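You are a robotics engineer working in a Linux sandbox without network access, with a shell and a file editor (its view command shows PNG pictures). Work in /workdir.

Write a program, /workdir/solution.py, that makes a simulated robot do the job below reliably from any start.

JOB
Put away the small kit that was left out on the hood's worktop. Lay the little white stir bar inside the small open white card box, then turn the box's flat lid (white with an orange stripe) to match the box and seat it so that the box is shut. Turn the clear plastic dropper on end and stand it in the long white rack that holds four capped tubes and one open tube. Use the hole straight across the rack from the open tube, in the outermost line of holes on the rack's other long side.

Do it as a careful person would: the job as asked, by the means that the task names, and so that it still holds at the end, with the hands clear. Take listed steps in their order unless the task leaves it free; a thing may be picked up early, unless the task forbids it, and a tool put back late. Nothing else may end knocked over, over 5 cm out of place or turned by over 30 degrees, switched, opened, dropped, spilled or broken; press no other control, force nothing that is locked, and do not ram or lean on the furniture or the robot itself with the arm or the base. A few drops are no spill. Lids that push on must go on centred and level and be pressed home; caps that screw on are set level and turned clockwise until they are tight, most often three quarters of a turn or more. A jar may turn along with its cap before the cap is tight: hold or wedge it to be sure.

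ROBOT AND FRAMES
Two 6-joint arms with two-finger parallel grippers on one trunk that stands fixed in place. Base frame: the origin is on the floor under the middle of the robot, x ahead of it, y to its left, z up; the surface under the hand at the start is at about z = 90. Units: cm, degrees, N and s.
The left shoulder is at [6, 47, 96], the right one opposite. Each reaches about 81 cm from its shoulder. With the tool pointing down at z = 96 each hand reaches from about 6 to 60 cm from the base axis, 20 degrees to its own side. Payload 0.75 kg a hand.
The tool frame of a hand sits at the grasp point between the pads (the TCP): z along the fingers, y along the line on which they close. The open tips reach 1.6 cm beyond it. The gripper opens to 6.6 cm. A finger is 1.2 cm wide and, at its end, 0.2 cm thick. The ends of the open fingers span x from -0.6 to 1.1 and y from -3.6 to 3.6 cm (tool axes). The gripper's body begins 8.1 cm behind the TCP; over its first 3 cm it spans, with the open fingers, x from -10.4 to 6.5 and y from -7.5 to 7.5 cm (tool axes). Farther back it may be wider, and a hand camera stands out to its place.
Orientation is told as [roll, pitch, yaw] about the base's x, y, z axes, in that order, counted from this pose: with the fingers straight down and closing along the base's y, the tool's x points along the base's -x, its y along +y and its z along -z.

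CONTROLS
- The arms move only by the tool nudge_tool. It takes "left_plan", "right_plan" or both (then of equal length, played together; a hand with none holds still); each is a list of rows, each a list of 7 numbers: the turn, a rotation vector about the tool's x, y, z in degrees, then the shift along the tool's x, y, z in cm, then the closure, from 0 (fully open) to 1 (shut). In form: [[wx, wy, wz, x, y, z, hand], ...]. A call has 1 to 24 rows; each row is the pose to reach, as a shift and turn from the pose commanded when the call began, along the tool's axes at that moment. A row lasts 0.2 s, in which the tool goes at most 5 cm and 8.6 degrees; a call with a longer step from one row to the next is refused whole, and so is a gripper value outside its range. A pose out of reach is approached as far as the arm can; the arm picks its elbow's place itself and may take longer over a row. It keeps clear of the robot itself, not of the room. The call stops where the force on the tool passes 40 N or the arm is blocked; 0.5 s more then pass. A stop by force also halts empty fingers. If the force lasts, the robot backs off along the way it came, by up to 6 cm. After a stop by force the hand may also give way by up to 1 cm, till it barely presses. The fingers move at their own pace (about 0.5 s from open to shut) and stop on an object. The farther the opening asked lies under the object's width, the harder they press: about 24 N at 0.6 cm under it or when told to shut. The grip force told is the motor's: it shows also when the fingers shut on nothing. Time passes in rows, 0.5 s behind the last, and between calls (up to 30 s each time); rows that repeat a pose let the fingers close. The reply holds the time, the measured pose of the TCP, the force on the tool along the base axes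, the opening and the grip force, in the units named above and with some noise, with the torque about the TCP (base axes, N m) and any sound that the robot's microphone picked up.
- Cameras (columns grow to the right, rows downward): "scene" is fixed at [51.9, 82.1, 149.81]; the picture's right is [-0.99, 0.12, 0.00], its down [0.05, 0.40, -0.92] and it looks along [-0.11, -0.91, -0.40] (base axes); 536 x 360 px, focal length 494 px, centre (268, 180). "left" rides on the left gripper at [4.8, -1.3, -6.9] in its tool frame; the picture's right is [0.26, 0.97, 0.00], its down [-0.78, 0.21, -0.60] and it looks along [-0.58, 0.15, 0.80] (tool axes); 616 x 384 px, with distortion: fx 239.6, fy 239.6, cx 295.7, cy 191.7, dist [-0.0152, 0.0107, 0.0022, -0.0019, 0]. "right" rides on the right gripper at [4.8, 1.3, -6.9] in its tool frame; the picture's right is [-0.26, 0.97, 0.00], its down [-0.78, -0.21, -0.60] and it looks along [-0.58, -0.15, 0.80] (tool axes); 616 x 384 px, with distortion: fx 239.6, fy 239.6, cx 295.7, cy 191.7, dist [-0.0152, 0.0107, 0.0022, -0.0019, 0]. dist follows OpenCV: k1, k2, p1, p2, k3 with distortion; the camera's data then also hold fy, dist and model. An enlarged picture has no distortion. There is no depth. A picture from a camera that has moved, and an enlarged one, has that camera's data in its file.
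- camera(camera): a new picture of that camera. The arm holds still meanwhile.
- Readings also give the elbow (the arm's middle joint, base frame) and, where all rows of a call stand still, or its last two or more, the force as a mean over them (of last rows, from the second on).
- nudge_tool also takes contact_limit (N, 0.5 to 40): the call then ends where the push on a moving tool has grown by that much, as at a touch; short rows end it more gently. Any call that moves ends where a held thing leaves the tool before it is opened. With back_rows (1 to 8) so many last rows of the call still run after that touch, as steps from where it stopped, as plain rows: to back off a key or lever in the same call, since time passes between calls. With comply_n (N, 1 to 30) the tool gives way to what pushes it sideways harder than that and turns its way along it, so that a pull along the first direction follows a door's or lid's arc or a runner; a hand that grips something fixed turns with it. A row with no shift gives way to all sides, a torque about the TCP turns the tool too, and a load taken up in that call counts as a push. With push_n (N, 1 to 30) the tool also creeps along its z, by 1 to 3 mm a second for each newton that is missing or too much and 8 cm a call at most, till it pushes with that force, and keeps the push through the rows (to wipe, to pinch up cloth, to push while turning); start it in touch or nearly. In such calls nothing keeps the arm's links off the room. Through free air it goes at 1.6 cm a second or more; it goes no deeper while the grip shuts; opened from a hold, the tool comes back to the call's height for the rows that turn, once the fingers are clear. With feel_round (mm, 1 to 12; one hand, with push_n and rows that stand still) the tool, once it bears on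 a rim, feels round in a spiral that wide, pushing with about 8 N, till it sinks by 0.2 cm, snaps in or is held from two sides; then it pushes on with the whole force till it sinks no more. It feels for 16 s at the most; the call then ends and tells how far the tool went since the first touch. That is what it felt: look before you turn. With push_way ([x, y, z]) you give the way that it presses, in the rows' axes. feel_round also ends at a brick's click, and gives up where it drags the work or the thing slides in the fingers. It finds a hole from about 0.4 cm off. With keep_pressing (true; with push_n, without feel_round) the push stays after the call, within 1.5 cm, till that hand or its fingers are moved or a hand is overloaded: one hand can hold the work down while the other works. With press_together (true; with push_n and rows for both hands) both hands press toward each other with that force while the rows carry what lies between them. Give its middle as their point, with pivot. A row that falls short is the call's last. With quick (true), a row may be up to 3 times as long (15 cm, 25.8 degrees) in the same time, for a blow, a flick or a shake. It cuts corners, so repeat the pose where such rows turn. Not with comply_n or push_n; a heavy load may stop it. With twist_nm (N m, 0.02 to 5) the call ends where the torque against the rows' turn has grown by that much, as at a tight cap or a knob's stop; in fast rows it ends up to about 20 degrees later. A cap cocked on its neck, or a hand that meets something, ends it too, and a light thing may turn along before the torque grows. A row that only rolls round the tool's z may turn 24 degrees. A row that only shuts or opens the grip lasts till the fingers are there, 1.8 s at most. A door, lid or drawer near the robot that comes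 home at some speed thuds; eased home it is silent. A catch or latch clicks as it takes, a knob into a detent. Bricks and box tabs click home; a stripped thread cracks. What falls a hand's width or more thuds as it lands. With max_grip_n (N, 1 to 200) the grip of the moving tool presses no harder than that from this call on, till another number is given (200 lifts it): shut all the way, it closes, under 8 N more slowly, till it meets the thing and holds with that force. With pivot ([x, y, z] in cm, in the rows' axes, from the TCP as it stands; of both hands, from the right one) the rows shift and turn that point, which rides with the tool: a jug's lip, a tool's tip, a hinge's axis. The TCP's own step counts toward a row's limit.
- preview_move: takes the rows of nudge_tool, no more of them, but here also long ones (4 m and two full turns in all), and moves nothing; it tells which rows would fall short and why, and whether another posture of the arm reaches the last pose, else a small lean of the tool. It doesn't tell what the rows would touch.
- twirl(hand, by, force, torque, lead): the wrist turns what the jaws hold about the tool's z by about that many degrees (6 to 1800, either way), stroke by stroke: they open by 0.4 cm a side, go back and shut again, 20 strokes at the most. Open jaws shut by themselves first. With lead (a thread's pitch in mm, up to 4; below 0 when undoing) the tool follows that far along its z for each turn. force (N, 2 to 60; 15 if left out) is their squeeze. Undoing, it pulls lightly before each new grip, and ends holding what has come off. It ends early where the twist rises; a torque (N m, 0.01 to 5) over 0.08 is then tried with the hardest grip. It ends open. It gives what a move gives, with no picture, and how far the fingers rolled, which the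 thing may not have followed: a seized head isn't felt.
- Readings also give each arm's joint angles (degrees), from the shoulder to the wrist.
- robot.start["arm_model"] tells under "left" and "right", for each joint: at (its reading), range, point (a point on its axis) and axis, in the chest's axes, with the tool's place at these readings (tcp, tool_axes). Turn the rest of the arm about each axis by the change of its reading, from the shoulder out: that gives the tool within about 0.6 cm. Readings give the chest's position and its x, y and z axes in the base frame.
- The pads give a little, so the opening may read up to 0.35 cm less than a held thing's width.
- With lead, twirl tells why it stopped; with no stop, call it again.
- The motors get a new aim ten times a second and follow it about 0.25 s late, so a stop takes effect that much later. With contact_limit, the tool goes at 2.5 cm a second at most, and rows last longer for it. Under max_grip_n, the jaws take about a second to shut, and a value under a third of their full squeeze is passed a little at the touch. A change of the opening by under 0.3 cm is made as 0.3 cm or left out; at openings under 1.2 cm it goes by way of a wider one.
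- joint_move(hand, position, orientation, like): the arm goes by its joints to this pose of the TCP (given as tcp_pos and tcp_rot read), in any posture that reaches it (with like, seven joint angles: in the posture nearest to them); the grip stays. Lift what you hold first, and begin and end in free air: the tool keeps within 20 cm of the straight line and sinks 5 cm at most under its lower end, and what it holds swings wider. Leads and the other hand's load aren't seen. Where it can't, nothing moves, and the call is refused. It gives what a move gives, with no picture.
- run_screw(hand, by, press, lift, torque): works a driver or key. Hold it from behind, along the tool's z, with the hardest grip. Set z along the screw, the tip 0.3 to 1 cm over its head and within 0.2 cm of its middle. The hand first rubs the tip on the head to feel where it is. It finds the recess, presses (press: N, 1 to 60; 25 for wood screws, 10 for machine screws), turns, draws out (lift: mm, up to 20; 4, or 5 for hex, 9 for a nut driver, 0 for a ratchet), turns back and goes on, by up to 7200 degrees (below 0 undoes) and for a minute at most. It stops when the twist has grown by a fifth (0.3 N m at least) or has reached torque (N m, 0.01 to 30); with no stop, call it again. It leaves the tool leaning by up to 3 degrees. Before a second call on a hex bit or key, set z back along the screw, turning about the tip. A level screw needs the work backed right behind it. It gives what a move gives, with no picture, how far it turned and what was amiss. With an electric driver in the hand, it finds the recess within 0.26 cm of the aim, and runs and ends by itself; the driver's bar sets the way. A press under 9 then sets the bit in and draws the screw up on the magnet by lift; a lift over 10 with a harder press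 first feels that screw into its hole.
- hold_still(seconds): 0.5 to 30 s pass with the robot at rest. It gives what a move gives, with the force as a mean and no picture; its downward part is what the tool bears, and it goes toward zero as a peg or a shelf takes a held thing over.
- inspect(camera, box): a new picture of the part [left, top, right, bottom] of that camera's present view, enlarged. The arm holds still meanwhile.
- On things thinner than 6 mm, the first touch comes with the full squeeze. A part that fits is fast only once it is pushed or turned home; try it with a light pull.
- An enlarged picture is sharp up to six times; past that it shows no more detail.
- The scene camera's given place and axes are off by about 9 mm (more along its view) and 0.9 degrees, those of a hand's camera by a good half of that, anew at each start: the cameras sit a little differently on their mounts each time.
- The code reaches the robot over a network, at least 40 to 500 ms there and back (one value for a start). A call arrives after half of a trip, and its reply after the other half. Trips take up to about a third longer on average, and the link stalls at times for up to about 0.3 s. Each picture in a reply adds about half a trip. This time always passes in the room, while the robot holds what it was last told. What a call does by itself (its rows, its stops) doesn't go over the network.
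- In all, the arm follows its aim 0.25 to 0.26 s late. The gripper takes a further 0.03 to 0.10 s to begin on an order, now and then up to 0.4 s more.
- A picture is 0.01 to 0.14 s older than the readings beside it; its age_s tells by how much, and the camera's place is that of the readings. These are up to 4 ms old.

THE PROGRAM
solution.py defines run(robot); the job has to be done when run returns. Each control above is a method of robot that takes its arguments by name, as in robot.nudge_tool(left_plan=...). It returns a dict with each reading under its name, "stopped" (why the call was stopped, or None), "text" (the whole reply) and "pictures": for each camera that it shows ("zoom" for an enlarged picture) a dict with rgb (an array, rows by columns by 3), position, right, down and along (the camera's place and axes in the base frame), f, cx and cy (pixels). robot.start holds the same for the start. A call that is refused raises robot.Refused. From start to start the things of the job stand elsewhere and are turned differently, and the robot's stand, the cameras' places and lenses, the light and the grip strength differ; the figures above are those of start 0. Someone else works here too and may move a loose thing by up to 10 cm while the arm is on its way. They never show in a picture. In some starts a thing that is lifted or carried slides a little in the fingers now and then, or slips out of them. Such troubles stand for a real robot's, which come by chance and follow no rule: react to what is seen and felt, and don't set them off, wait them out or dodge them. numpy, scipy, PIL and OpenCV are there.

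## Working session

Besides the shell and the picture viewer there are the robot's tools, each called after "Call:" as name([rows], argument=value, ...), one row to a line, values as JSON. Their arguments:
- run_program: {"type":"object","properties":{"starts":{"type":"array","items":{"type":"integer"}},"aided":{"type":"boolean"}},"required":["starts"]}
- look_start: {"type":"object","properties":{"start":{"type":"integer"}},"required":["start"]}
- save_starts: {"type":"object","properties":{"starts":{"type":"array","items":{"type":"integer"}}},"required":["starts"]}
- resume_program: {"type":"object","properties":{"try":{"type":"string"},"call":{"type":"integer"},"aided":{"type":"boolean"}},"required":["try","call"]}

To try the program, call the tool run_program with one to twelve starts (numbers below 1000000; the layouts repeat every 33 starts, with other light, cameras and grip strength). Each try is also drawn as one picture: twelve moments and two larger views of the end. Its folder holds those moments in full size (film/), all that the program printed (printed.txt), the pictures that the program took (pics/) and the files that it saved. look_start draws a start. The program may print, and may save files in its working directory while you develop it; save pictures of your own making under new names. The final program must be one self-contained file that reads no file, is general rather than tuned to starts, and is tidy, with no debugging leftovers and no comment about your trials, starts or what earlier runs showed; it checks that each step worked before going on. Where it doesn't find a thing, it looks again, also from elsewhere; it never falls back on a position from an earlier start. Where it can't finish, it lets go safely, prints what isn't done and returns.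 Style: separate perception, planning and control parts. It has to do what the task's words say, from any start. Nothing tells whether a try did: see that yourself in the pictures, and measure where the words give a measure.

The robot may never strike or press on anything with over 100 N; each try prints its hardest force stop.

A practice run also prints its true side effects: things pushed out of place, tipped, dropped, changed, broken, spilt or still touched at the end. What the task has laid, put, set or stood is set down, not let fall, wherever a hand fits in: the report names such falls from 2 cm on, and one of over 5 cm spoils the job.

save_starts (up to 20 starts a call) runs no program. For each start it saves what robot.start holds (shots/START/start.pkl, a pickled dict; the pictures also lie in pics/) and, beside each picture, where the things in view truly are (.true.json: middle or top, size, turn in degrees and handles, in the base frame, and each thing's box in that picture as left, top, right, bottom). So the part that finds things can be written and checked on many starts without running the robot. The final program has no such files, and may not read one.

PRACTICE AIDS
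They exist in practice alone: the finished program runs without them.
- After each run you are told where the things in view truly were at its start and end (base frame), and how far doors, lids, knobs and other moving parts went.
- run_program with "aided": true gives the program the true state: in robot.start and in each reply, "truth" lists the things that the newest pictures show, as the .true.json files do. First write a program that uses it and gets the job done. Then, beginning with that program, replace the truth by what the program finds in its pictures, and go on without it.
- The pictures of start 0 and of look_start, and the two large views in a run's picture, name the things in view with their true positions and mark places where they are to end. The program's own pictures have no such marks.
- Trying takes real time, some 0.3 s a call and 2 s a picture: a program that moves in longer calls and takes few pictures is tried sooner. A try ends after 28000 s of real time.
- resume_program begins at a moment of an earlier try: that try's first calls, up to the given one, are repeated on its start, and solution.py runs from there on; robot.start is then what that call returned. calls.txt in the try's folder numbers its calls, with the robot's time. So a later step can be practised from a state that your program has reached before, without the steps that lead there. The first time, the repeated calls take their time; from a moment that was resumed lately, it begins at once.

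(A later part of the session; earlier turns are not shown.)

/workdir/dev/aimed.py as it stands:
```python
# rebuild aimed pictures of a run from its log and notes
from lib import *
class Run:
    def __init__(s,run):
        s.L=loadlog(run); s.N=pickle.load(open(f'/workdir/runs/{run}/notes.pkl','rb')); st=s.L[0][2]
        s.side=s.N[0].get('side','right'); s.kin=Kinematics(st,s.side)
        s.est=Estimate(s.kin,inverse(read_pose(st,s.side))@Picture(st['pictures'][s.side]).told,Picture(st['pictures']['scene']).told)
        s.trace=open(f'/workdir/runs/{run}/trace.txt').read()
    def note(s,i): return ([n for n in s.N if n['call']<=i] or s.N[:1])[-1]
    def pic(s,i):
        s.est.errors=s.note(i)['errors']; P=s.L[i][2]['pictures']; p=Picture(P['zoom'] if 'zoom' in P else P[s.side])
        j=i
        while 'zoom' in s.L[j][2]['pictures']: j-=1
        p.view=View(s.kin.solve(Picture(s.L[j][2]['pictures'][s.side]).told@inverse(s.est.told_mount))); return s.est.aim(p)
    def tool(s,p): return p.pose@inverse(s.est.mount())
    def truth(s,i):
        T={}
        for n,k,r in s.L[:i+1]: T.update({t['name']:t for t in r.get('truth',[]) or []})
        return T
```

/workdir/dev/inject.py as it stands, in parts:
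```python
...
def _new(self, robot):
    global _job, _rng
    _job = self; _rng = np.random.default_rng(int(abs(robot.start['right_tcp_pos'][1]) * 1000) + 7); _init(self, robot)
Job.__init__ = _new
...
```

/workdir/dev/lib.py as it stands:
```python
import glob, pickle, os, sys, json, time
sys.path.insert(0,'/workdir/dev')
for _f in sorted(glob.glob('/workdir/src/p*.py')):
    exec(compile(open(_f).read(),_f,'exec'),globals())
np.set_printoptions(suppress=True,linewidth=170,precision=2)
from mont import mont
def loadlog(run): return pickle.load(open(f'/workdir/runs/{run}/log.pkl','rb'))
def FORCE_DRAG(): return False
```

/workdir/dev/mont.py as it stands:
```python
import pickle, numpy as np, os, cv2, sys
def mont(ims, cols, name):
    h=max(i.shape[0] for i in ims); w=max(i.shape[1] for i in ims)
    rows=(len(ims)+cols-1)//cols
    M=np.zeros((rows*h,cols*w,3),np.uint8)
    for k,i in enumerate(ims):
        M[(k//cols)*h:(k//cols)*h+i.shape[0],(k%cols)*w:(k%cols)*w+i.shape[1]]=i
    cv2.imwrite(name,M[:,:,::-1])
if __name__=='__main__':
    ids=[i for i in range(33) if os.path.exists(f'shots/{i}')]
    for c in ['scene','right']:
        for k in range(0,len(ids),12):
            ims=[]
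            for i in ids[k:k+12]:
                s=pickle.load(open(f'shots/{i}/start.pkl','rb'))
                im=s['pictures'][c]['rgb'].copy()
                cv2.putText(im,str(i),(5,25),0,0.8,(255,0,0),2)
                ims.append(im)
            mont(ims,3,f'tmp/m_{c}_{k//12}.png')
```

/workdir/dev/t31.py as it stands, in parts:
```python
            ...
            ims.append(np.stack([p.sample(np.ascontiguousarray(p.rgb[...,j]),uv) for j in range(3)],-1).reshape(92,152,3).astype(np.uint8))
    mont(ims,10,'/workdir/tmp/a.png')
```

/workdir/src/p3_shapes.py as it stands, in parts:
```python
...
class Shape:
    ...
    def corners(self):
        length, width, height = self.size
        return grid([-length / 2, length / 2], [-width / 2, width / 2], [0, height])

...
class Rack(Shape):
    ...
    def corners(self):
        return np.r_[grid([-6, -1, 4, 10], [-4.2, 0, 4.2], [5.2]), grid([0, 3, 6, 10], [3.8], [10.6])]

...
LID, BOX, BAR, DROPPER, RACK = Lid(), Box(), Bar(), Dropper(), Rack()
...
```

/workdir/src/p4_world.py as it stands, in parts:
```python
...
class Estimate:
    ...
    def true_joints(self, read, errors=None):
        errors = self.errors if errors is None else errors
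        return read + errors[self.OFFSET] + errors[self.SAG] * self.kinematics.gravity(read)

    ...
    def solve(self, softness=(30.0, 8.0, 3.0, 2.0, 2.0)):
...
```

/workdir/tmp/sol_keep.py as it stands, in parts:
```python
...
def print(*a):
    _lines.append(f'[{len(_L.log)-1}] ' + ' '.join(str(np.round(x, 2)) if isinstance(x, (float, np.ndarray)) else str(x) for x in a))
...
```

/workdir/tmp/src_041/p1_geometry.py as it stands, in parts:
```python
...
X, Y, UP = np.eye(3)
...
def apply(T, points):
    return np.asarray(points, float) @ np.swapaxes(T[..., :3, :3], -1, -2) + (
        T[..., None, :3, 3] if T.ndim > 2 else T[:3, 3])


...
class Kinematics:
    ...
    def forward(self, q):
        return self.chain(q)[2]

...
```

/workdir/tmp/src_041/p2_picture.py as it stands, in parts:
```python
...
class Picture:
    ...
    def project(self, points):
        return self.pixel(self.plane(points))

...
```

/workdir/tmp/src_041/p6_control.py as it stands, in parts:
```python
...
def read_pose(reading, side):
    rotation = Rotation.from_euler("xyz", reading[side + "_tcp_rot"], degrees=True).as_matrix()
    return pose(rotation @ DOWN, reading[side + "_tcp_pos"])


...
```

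```bash
cd /workdir; cat > /tmp/t.py <<'E'
from aimed import *
from mont import mont
R=Run('043_start66')
for i in list(range(57,66))+list(range(72,78))+list(range(87,96)):
    n,k,r=R.L[i]; T=R.truth(i); N=R.note(i); R.est.errors=N['errors']
    s=f"{i} {n[:6]} box true {T['indicator paper box']['centre']} {T['indicator paper box']['yaw']} est {N['stays']['box'][:2,3]} bar {T['stir bar']['centre']} {T['stir bar']['yaw']} {T['stir bar'].get('tilt')}"
    if 'right_tcp_pos' in r:
        t=R.kin.forward(R.est.true_joints(R.kin.solve(read_pose(r,'right'))))
        s+=f" load {apply(t@N['load'][1],0.5*UP) if N['load'] else None} F {r['right_force']}"
    print(s)
ims=[]
for i in (57,58,60,61,71,72):
    if 'pictures' in R.L[i][2] and R.L[i][0] in('camera','inspect'):
        p=R.pic(i); im=(R.L[i][2]['pictures'].get('zoom') or R.L[i][2]['pictures'][R.side])['rgb'].copy()
        for u in p.project(apply(R.note(i+1)['stays']['box'],BOX.corners())): cv2.circle(im,tuple(np.clip(u,-999,999).astype(int).tolist()),3,(255,0,0),-1)
        cv2.putText(im,str(i),(10,25),0,0.8,(255,255,0),2); ims.append(im)
mont(ims,3,'/workdir/tmp/a.png')
E
dev/x /tmp/t.py
```

```text
57 camera box true [48.1, -19.7, 91.3] -141.0 est [ 48.04 -20.2 ] bar [45.5, -14.2, 96.3] -141.0 25
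58 inspec box true [48.1, -19.7, 91.3] -141.0 est [ 48.02 -20.21] bar [45.5, -14.2, 96.3] -141.0 25
59 nudge_ box true [48.7, -20.7, 91.3] -139.0 est [ 48.02 -20.21] bar [48.0, -19.9, 93.6] -141.0 25 load [ 47.94 -20.38  93.73] F [0.5, 1.7, -4.4]
60 camera box true [48.7, -20.7, 91.3] -139.0 est [ 48.02 -20.21] bar [48.1, -19.9, 93.6] -141.0 25
61 inspec box true [48.7, -20.7, 91.3] -139.0 est [ 48.04 -20.19] bar [48.1, -19.9, 93.7] -141.0 25
62 nudge_ box true [48.8, -20.7, 91.3] -139.0 est [ 48.04 -20.19] bar [48.1, -19.8, 93.0] -141.0 25 load [ 48.06 -20.29  93.13] F [19.5, 11.1, 2.5]
63 nudge_ box true [48.8, -20.7, 91.3] -139.0 est [ 48.04 -20.19] bar [48.2, -19.8, 93.0] -140.0 25 load [ 48.1  -20.23  93.11] F [-4.8, -3.2, 2.5]
64 nudge_ box true [48.9, -20.6, 91.3] -140.0 est [ 48.04 -20.19] bar [48.2, -19.7, 92.9] -141.0 26 load [ 48.22 -20.13  92.99] F [7.6, 2.4, 23.9]
65 nudge_ box true [48.4, -20.1, 91.3] -142.0 est [ 48.04 -20.19] bar [48.3, -19.7, 96.0] -141.0 26 load [ 48.17 -20.14  96.15] F [1.2, 0.6, -8.1]
72 inspec box true [49.1, -21.2, 91.3] -141.0 est [ 48.34 -20.66] bar [48.2, -20.0, 93.5] -142.0 25
73 nudge_ box true [49.2, -21.2, 91.3] -141.0 est [ 48.34 -20.66] bar [48.5, -20.3, 93.4] -143.0 25 load [ 48.38 -20.74  93.59] F [14.8, 9.5, 2.7]
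74 nudge_ box true [49.2, -21.2, 91.3] -141.0 est [ 48.34 -20.66] bar [48.4, -20.4, 93.0] -143.0 25 load [ 48.31 -20.79  93.18] F [3.7, 1.5, 5.8]
75 nudge_ box true [49.1, -21.1, 91.3] -142.0 est [ 48.34 -20.66] bar [48.3, -20.2, 92.9] -143.0 25 load [ 48.27 -20.63  93.11] F [-18.2, -9.6, -4.1]
76 nudge_ box true [49.2, -21.1, 91.3] -142.0 est [ 48.34 -20.66] bar [48.4, -20.1, 92.9] -143.0 25 load [ 48.4  -20.56  93.02] F [7.1, 4.8, 22.6]
77 nudge_ box true [49.2, -21.1, 91.3] -142.0 est [ 48.34 -20.66] bar [48.4, -20.2, 96.0] -143.0 25 load [ 48.35 -20.6   96.23] F [1.5, 1.1, -8.8]
87 inspec box true [49.2, -21.1, 91.3] -142.0 est [ 49.17 -21.55] bar [49.1, -21.1, 93.8] -143.0 25
88 nudge_ box true [49.2, -21.1, 91.3] -142.0 est [ 49.17 -21.55] bar [49.2, -21.1, 93.0] -143.0 25 load [ 49.11 -21.56  93.24] F [17.2, 11.3, 1.5]
89 nudge_ box true [49.2, -21.1, 91.3] -142.0 est [ 49.17 -21.55] bar [49.1, -21.2, 92.6] -142.0 25 load [ 49.03 -21.59  92.81] F [12.7, 7.8, 3.3]
90 nudge_ box true [49.2, -21.1, 91.3] -142.0 est [ 49.17 -21.55] bar [49.3, -21.1, 93.0] -142.0 25 load [ 49.2  -21.51  93.21] F [-10.2, -6.1, -6.0]
91 nudge_ box true [49.2, -21.1, 91.3] -142.0 est [ 49.17 -21.55] bar [49.0, -21.2, 91.2] -143.0 25 load [ 48.95 -21.67  91.43] F [-9.5, -4.7, 1.2]
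92 nudge_ box true [49.2, -21.1, 91.3] -142.0 est [ 49.17 -21.55] bar [49.1, -21.2, 91.2] -142.0 25 load [ 49.01 -21.64  91.44] F [-7.9, -4.2, 0.8]
93 nudge_ box true [49.2, -21.1, 91.3] -142.0 est [ 49.17 -21.55] bar [49.2, -21.1, 91.5] -143.0 25 load [ 49.08 -21.55  91.68] F [-17.2, -10.4, -3.6]
94 nudge_ box true [49.2, -21.1, 91.3] -142.0 est [ 49.17 -21.55] bar [49.3, -21.2, 91.5] -143.0 25 load [ 49.21 -21.59  91.67] F [-6.5, -3.5, 2.1]
95 nudge_ box true [49.2, -21.1, 91.3] -142.0 est [ 49.17 -21.55] bar [49.3, -21.1, 90.9] -143.0 22 load [ 49.24 -21.6   91.53] F [-10.9, -6.4, -0.1]
```

View /workdir/tmp/a.png

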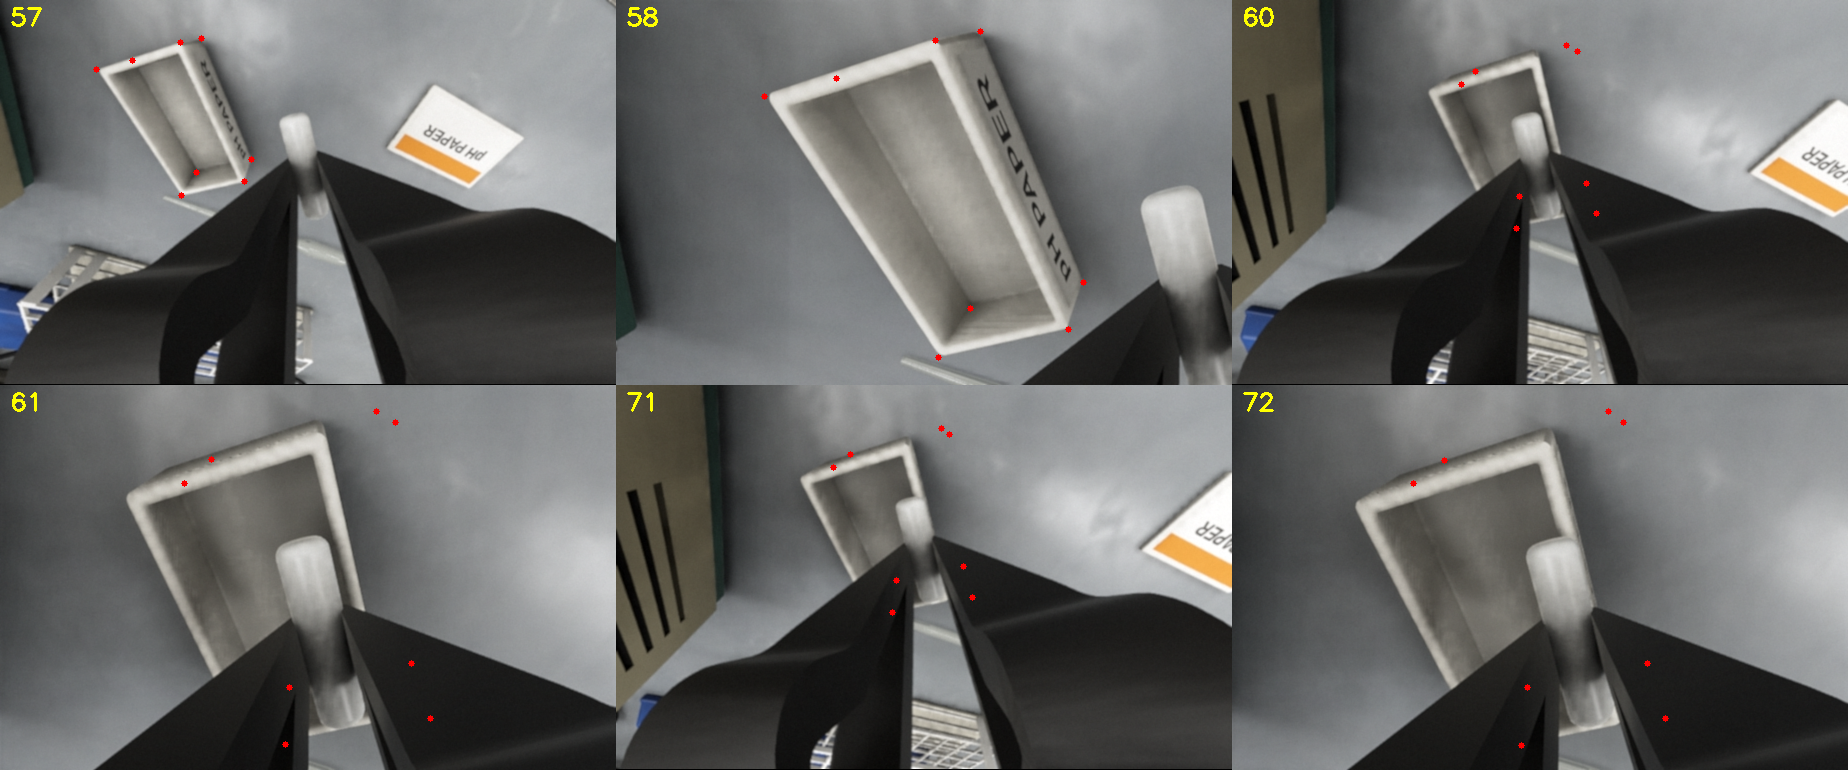

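```bash
cd /workdir; ls tmp | grep src; grep -l "def nestle" runs/*/solution.py | awk -F/ '{print $2}' | cut -d_ -f1 | uniq | tr '\n' ' '; for r in $(grep -l "def nestle" runs/*/solution.py | awk -F/ '{print $2}' | cut -d_ -f1 | uniq); do f=$(ls runs/${r}_*/solution.py | head -1); echo $r $(sed -n '/def nestle/,/def let_go/p' $f | grep -c relax) $(sed -n '/def let_go/,/def put/p' $f | grep -c relax); done; dev/x /workdir/dev/rel.py 036 037 038 039 040 | cut -c1-170
```

```text
src_018
src_024
src_027
src_028
src_037
src_039
src_040
src_041
037 038 039 040 041 042 043 037 0 0
038 0 0
039 0 0
040 0 0
041 0 0
042 0 0
043 0 0
BAD 25
36/19   107 pre [-0.4 -0.1  7.7] y  134 t 89 post [ 0.  -1.4  7.3] y  106 t 86 late tips [0.77 0.09 6.31] dip 39 hd 2 d [ 0.   -0.    0.02] w0.63
36/19   131 pre [-0.7  0.5  7.7] y  -27 t 94 post [-1.6  0.6  7.3] y  -14 t107  tips [-0.17  0.54  6.53] dip 36 hd -2 d [0.01 0.01 0.01] w0.63
36/19   182 pre [-0.9  0.4  7.7] y  -25 t 93 post [-1.4  1.3  6.9] y  -52 t106 late tips [0.   0.65 6.2 ] dip 36 hd 10 d [-0.   -0.01 -0.01] w0.61
36/19   207 pre [0.  0.3 7.8] y  128 t 84 post [-1.4 -1.2  6.9] y   50 t 98 late tips [0.44 0.49 7.09] dip 38 hd 33 d [0.01 0.03 0.01] w0.63
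36/32   106 pre [-0.3 -0.3  7.7] y  150 t 89 post [-1.4 -2.5  6.9] y   44 t112 late tips [0.4  0.42 5.87] dip 32 hd 32 d [-0.01 -0.04 -0.6 ] w0.65
36/37   114 pre [-0.6  0.2  7.7] y  -57 t 90 post [-1.5  0.2  7.3] y  -12 t105  tips [-0.09  0.43  7.33] dip 23 hd 11 d [-0.01  0.03  0.02] w0.63
37/21   146 pre [-0.6  0.5  7.7] y -117 t 86 post [1.1 1.2 7.1] y -135 t 61  tips [0.16 0.88 6.14] dip 30 hd 22 d [ 0.01  0.01 -0.01] w0.64
37/26   148 pre [-0.6  0.5  7.7] y  -75 t 91 post [-1.5  0.5  7.2] y  -36 t 99 late tips [0.12 0.76 7.21] dip 36 hd 10 d [0.04 0.   0.08] w0.65
37/26   181 pre [ 0.1 -0.1  7.7] y  171 t 84 post [ 1.2 -0.2  7.4] y  171 t 71  tips [0.61 0.12 6.89] dip 39 hd 2 d [ 0.03 -0.02  0.06] w0.65
37/26   248 pre [-0.6  0.5  7.7] y  -88 t 90 post [-1.5  0.2  7.3] y  -12 t106  tips [0.06 0.85 7.16] dip 36 hd 10 d [0.08 0.   0.12] w0.61
37/32   179 pre [ 0.  -0.1  7.7] y  166 t 88 post [ 1.1 -1.4  7. ] y  137 t 91 late tips [0.63 0.46 7.43] dip 31 hd 31 d [-0.08 -0.05 -0.43] w0.65
37/37   203 pre [ 0.  -0.1  7.7] y  163 t 89 post [ 0.3 -1.5  7.3] y  119 t 84 late tips [0.67 0.31 6.06] dip 27 hd 13 d [ 0.07 -0.07  0.1 ] w0.63
38/58   198 pre [-0.7  0.6  7.7] y  -66 t 91 post [-1.5  0.8  7.3] y  -21 t107  tips [-0.23  0.62  6.66] dip 23 hd 5 d [-0.03 -0.03 -0.29] w0.61
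39/35   202 pre [-0.7  0.6  7.7] y  -79 t 90 post [-1.5  0.5  7.3] y  -17 t107  tips [-0.3   0.61  6.28] dip 36 hd 10 d [-0.03  0.   -0.2 ] w0.63
39/36   177 pre [-0.5  0.5  7.7] y  -77 t 90 post [-1.5  0.3  7.3] y   -7 t107  tips [-0.29  0.68  7.47] dip 36 hd 10 d [0.01 0.01 0.01] w0.64
40/50   217 pre [-0.5  0.6  7.7] y  -83 t 90 post [-1.5  0.9  7.2] y  -25 t108  tips [-0.26  0.62  7.56] dip 35 hd -13 d [-0.06  0.02 -0.21] w0.65
40/51   219 pre [-0.4  1.6  7.8] y  129 t 85 post [1.1 0.7 7.1] y  135 t 65 late tips [-0.52  0.69  9.94] dip 31 hd 29 d [ 0.03 -0.09 -0.19] w0.65
40/51   258 pre [-0.6  2.2  7.7] y  -50 t 94 post [-1.5  2.4  7.2] y  -25 t109  tips [0.14 0.75 6.74] dip 24 hd 11 d [-0.01  0.14 -0.23] w0.61
40/51   297 pre [-0.8  2.3  7.9] y  -10 t 92 post [-1.4  3.3  6.9] y  -49 t112 late tips [0.07 0.96 7.61] dip 30 hd 23 d [-0.01 -0.02 -0.12] w0.65
40/51   342 pre [-0.6  2.6  7.7] y  -23 t 93 post [-1.4  2.3  7.3] y    1 t106  tips [0.19 0.94 7.17] dip 30 hd 22 d [-0.06 -0.07 -0.25] w0.63
40/51   383 pre [-0.8  2.3  7.7] y  -73 t 91 post [-1.4  3.2  6.9] y  -51 t107 late tips [0.13 0.9  7.32] dip 30 hd 23 d [-0.14 -0.04 -0.6 ] w0.65
40/52   176 pre [-0.7  0.6  7.7] y  -67 t 90 post [-1.5  0.9  7.2] y  -32 t103 late tips [-0.28  0.74  7.46] dip 36 hd 11 d [ 0.01 -0.01  0.03] w0.62
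40/55   213 pre [-0.5  0.6  8.1] y -120 t 85 post [1.2 0.7 7.4] y -159 t 68  tips [-0.48  0.96 10.04] dip 31 hd 30 d [ 0.   -0.01 -0.11] w0.68
40/56   196 pre [-0.6  0.6  7.7] y  -66 t 90 post [-1.5  0.6  7.3] y  -12 t106  tips [-0.19  0.73  6.38] dip 18 hd 11 d [ 0.   -0.   -0.01] w0.61
40/59   213 pre [-0.5  0.6  7.7] y  -87 t 90 post [-1.5  0.8  7.3] y  -19 t107  tips [-0.28  0.6   6.29] dip 35 hd -3 d [0.   0.02 0.02] w0.62
GOOD 45
36/19    83 pre [-0.5  0.7  7.7] y  -94 t 89 post [-0.8  0.7  7.7] y  -40 t 92  tips [-0.17  0.66  6.27] dip 36 hd 11 d [ 0.02 -0.01  0.01] w0.63
36/19   160 pre [-0.6  0.7  7.7] y  -84 t 91 post [-0.9  0.8  7.7] y  -46 t 93  tips [0.09 0.68 6.2 ] dip 35 hd -2 d [ 0.02 -0.01  0.04] w0.65
36/19   234 pre [-0.7  0.6  7.9] y -100 t 90 post [-0.8  0.7  7.7] y  -88 t 90  tips [0.06 0.59 7.14] dip 35 hd -8 d [0. 0. 0.] w0.63
36/19   260 pre [-0.5  0.5  7.7] y  -91 t 90 post [-0.8  0.8  7.7] y  -57 t 93  tips [0.05 0.78 6.35] dip 35 hd 10 d [ 0.   -0.    0.01] w0.59
36/32    81 pre [-0.7  0.5  7.7] y  -78 t 88 post [-0.7  0.5  7.7] y  -76 t 88  tips [-0.48  0.77  6.39] dip 38 hd 39 d [ 0.03 -0.14 -0.4 ] w0.65
37/21   114 pre [-0.6  0.5  7.7] y -110 t 88 post [-0.7  0.6  7.7] y  -91 t 89  tips [-0.34  0.72  6.87] dip 31 hd 28 d [ 0.04 -0.04  0.02] w0.64
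37/26    95 pre [-0.6  0.7  7.7] y  -79 t 91 post [-0.8  0.7  7.7] y  -44 t 92  tips [-0.33  0.63  7.41] dip 35 hd -4 d [-0.03  0.01 -0.05] w0.66
37/26   122 pre [-0.6  0.6  8.2] y -105 t 90 post [-0.8  0.7  7.7] y  -90 t 90  tips [0.05 0.64 7.74] dip 35 hd -1 d [-0.01 -0.04 -0.03] w0.59
37/26   218 pre [-0.6  0.5  7.8] y -125 t 88 post [-0.7  0.5  7.7] y  -93 t 90  tips [0.04 0.81 7.27] dip 29 hd 5 d [ 0.    0.02 -0.03] w0.63
37/32    93 pre [-0.6  0.5  7.7] y  -85 t 87 post [-0.7  0.5  7.7] y  -74 t 87  tips [-0.39  0.82  7.63] dip 38 hd 45 d [-0.01 -0.01 -0.36] w0.65
37/32   121 pre [-0.5  0.4  7.7] y  -95 t 87 post [-0.7  0.5  7.7] y  -75 t 88  tips [0.08 0.92 7.44] dip 36 hd 27 d [-0.12 -0.   -0.53] w0.65
37/32   148 pre [-0.6  0.5  7.7] y  -83 t 88 post [-0.7  0.5  7.7] y  -69 t 88  tips [0.05 0.98 7.25] dip 36 hd 27 d [-0.1  -0.07 -0.25] w0.61
37/32   210 pre [-0.6  0.4  7.8] y  -81 t 87 post [-0.7  0.4  7.8] y  -71 t 87  tips [0.02 0.86 7.33] dip 36 hd 16 d [ 0.02  0.   -0.01] w0.61
37/32   242 pre [-0.6  0.4  7.7] y  -54 t 88 post [-0.7  0.4  7.7] y  -47 t 88  tips [-0.1   0.95  7.35] dip 36 hd 28 d [-0.02 -0.   -0.31] w0.65
37/37   114 pre [-0.8  0.4  7.7] y  -67 t 90 post [-0.8  0.5  7.7] y  -59 t 90  tips [-0.26  0.62  6.4 ] dip 24 hd 11 d [ 0.01 -0.01  0.02] w0.59
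37/37   146 pre [-0.5  0.4  7.8] y -115 t 86 post [-0.4  0.5  7.8] y -118 t 85  tips [0.06 0.86 7.16] dip 30 hd 22 d [ 0.05 -0.06  0.01] w0.63
37/37   176 pre [-0.6  0.4  7.8] y -113 t 85 post [-0.4  0.6  7.8] y -117 t 84  tips [-0.05  0.9   7.46] dip 31 hd 28 d [ 0.02 -0.04 -0.01] w0.63
37/37   232 pre [-0.6  0.4  7.8] y -150 t 87 post [-0.6  0.3  7.8] y -164 t 88  tips [-0.17  0.82  7.28] dip 31 hd 22 d [-0.01  0.01 -0.03] w0.63
37/37   264 pre [-0.5  0.4  7.8] y -107 t 87 post [-0.7  0.6  7.7] y  -81 t 88  tips [0.06 0.87 7.18] dip 30 hd 22 d [ 0.08 -0.05  0.05] w0.59
38/27   260 pre [-0.6  0.7  7.7] y  -87 t 89 post [-0.8  0.7  7.7] y  -57 t 91  tips [-0.29  0.81  7.32] dip 30 hd 16 d [-0.07  0.02 -0.19] w0.65
38/34   170 pre [-0.6  0.6  7.7] y  -82 t 90 post [-0.8  0.6  7.7] y  -57 t 91  tips [-0.29  0.69  7.49] dip 30 hd 10 d [-0.04  0.03 -0.44] w0.65
38/38   262 pre [-0.5  0.5  7.7] y  -79 t 87 post [-0.9  0.5  7.7] y  -52 t 89  tips [-0.25  0.86  7.49] dip 31 hd 28 d [0.02 0.   0.05] w0.68
38/40   181 pre [-0.6  0.5  7.7] y  -90 t 90 post [-0.8  0.6  7.7] y  -70 t 90  tips [-0.35  0.66  7.26] dip 37 hd 10 d [-0.03  0.06 -0.25] w0.65
38/44   202 pre [-0.7  0.7  7.7] y -102 t 90 post [-0.8  0.7  7.7] y  -92 t 90  tips [-0.38  0.7   8.  ] dip 34 hd -14 d [-0.18 -0.06 -0.41] w0.65
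38/58   236 pre [-0.8  0.6  7.7] y  -69 t 91 post [-0.8  0.7  7.7] y  -67 t 91  tips [-0.05  0.73  7.07] dip 36 hd 10 d [-0.01  0.   -0.36] w0.64
38/6    195 pre [-0.6  0.6  7.7] y  -97 t 90 post [-0.7  0.7  7.7] y  -83 t 90  tips [-0.28  0.64  7.62] dip 36 hd -2 d [-0.03  0.08 -0.27] w0.66
39/33   201 pre [-0.6  0.5  7.7] y -104 t 88 post [-0.7  0.5  7.7] y  -85 t 88  tips [-0.3   0.7   8.07] dip 36 hd 10 d [-0.05  0.01 -0.17] w0.63
39/35   239 pre [-0.7  0.6  7.7] y  -91 t 90 post [-0.8  0.6  7.7] y  -60 t 91  tips [-0.05  0.64  7.01] dip 35 hd -2 d [-0.15  0.   -0.34] w0.63
39/36   211 pre [-0.6  0.5  7.8] y -141 t 88 post [-0.7  0.7  7.7] y -118 t 88  tips [0.1  0.54 6.98] dip 35 hd -1 d [0.   0.01 0.  ] w0.64
39/37   199 pre [-0.6  0.5  7.7] y  -99 t 87 post [-0.7  0.5  7.7] y  -77 t 88  tips [-0.42  0.83  7.59] dip 31 hd 27 d [ 0.06 -0.04  0.02] w0.63
39/39   243 pre [-0.5  0.7  7.7] y -103 t 89 post [-0.8  0.7  7.7] y  -58 t 92  tips [-0.26  0.67  7.55] dip 35 hd -2 d [ 0.01  0.04 -0.44] w0.65
39/42   214 pre [-0.6  0.5  7.7] y  -96 t 89 post [-0.8  0.5  7.7] y  -63 t 90  tips [-0.42  0.76  8.41] dip 31 hd 29 d [-0.01  0.01 -0.04] w0.63
39/45   215 pre [-0.7  0.5  7.8] y  -93 t 88 post [-0.7  0.4  7.8] y  -92 t 88  tips [-0.37  0.67  6.44] dip 30 hd 18 d [ 0.04  0.04 -0.39] w0.62
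39/47   180 pre [-0.6  0.5  7.7] y  -83 t 89 post [-0.8  0.5  7.7] y  -56 t 90  tips [-0.37  0.91  8.61] dip 31 hd 29 d [ 0.   -0.04 -0.03] w0.65
40/35   179 pre [-0.6  0.6  7.7] y  -80 t 90 post [-0.8  0.6  7.7] y  -38 t 92  tips [-0.3   0.58  6.24] dip 36 hd 5 d [-0.06 -0.08 -0.25] w0.63
40/45   202 pre [-0.6  0.5  7.7] y  -83 t 88 post [-0.7  0.5  7.7] y  -77 t 88  tips [-0.4   0.68  6.51] dip 30 hd 18 d [ 0.07 -0.05 -0.27] w0.59
40/48   224 pre [-0.7  0.5  7.7] y  -75 t 89 post [-0.8  0.5  7.7] y  -60 t 90  tips [-0.38  0.68  7.57] dip 30 hd 9 d [ 0.03 -0.02  0.04] w0.65
40/49   176 pre [-0.8  0.6  7.7] y  -74 t 91 post [-0.8  0.7  7.7] y  -76 t 91  tips [-0.37  0.49  7.5 ] dip 30 hd -13 d [-0.01  0.05 -0.04] w0.65
40/50   253 pre [-0.7  0.7  7.7] y  -65 t 91 post [-0.9  0.7  7.7] y  -35 t 92  tips [0.18 0.7  7.42] dip 35 hd -1 d [-0.05 -0.07 -0.19] w0.65
40/52   215 pre [-0.5  0.6  7.7] y -136 t 87 post [-0.5  0.6  7.8] y -133 t 86  tips [-0.    0.69  6.76] dip 35 hd -1 d [-0.01 -0.03  0.03] w0.62
40/53   176 pre [-0.7  0.7  7.7] y  -83 t 90 post [-0.8  0.7  7.7] y  -63 t 91  tips [-0.32  0.6   7.7 ] dip 29 hd -11 d [-0.02 -0.   -0.04] w0.63
40/54   207 pre [-0.6  0.5  7.7] y  -84 t 90 post [-0.8  0.6  7.7] y  -49 t 92  tips [-0.21  0.66  6.4 ] dip 31 hd 28 d [ 0.02 -0.   -0.  ] w0.66
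40/55   250 pre [-0.6  0.5  8. ] y -102 t 87 post [-0.7  0.6  7.7] y  -90 t 87  tips [0.22 0.86 6.48] dip 12 hd 18 d [-0.03 -0.03 -0.11] w0.65
40/56   235 pre [-0.7  0.4  7.7] y  -83 t 90 post [-0.8  0.7  7.7] y  -78 t 90  tips [0.12 0.88 7.47] dip 35 hd 16 d [-0.   -0.01  0.02] w0.65
40/59   253 pre [-0.7  0.6  7.7] y  -98 t 90 post [-0.7  0.7  7.7] y  -87 t 90  tips [0.1  0.63 7.07] dip 35 hd -1 d [0.01 0.01 0.01] w0.62
```

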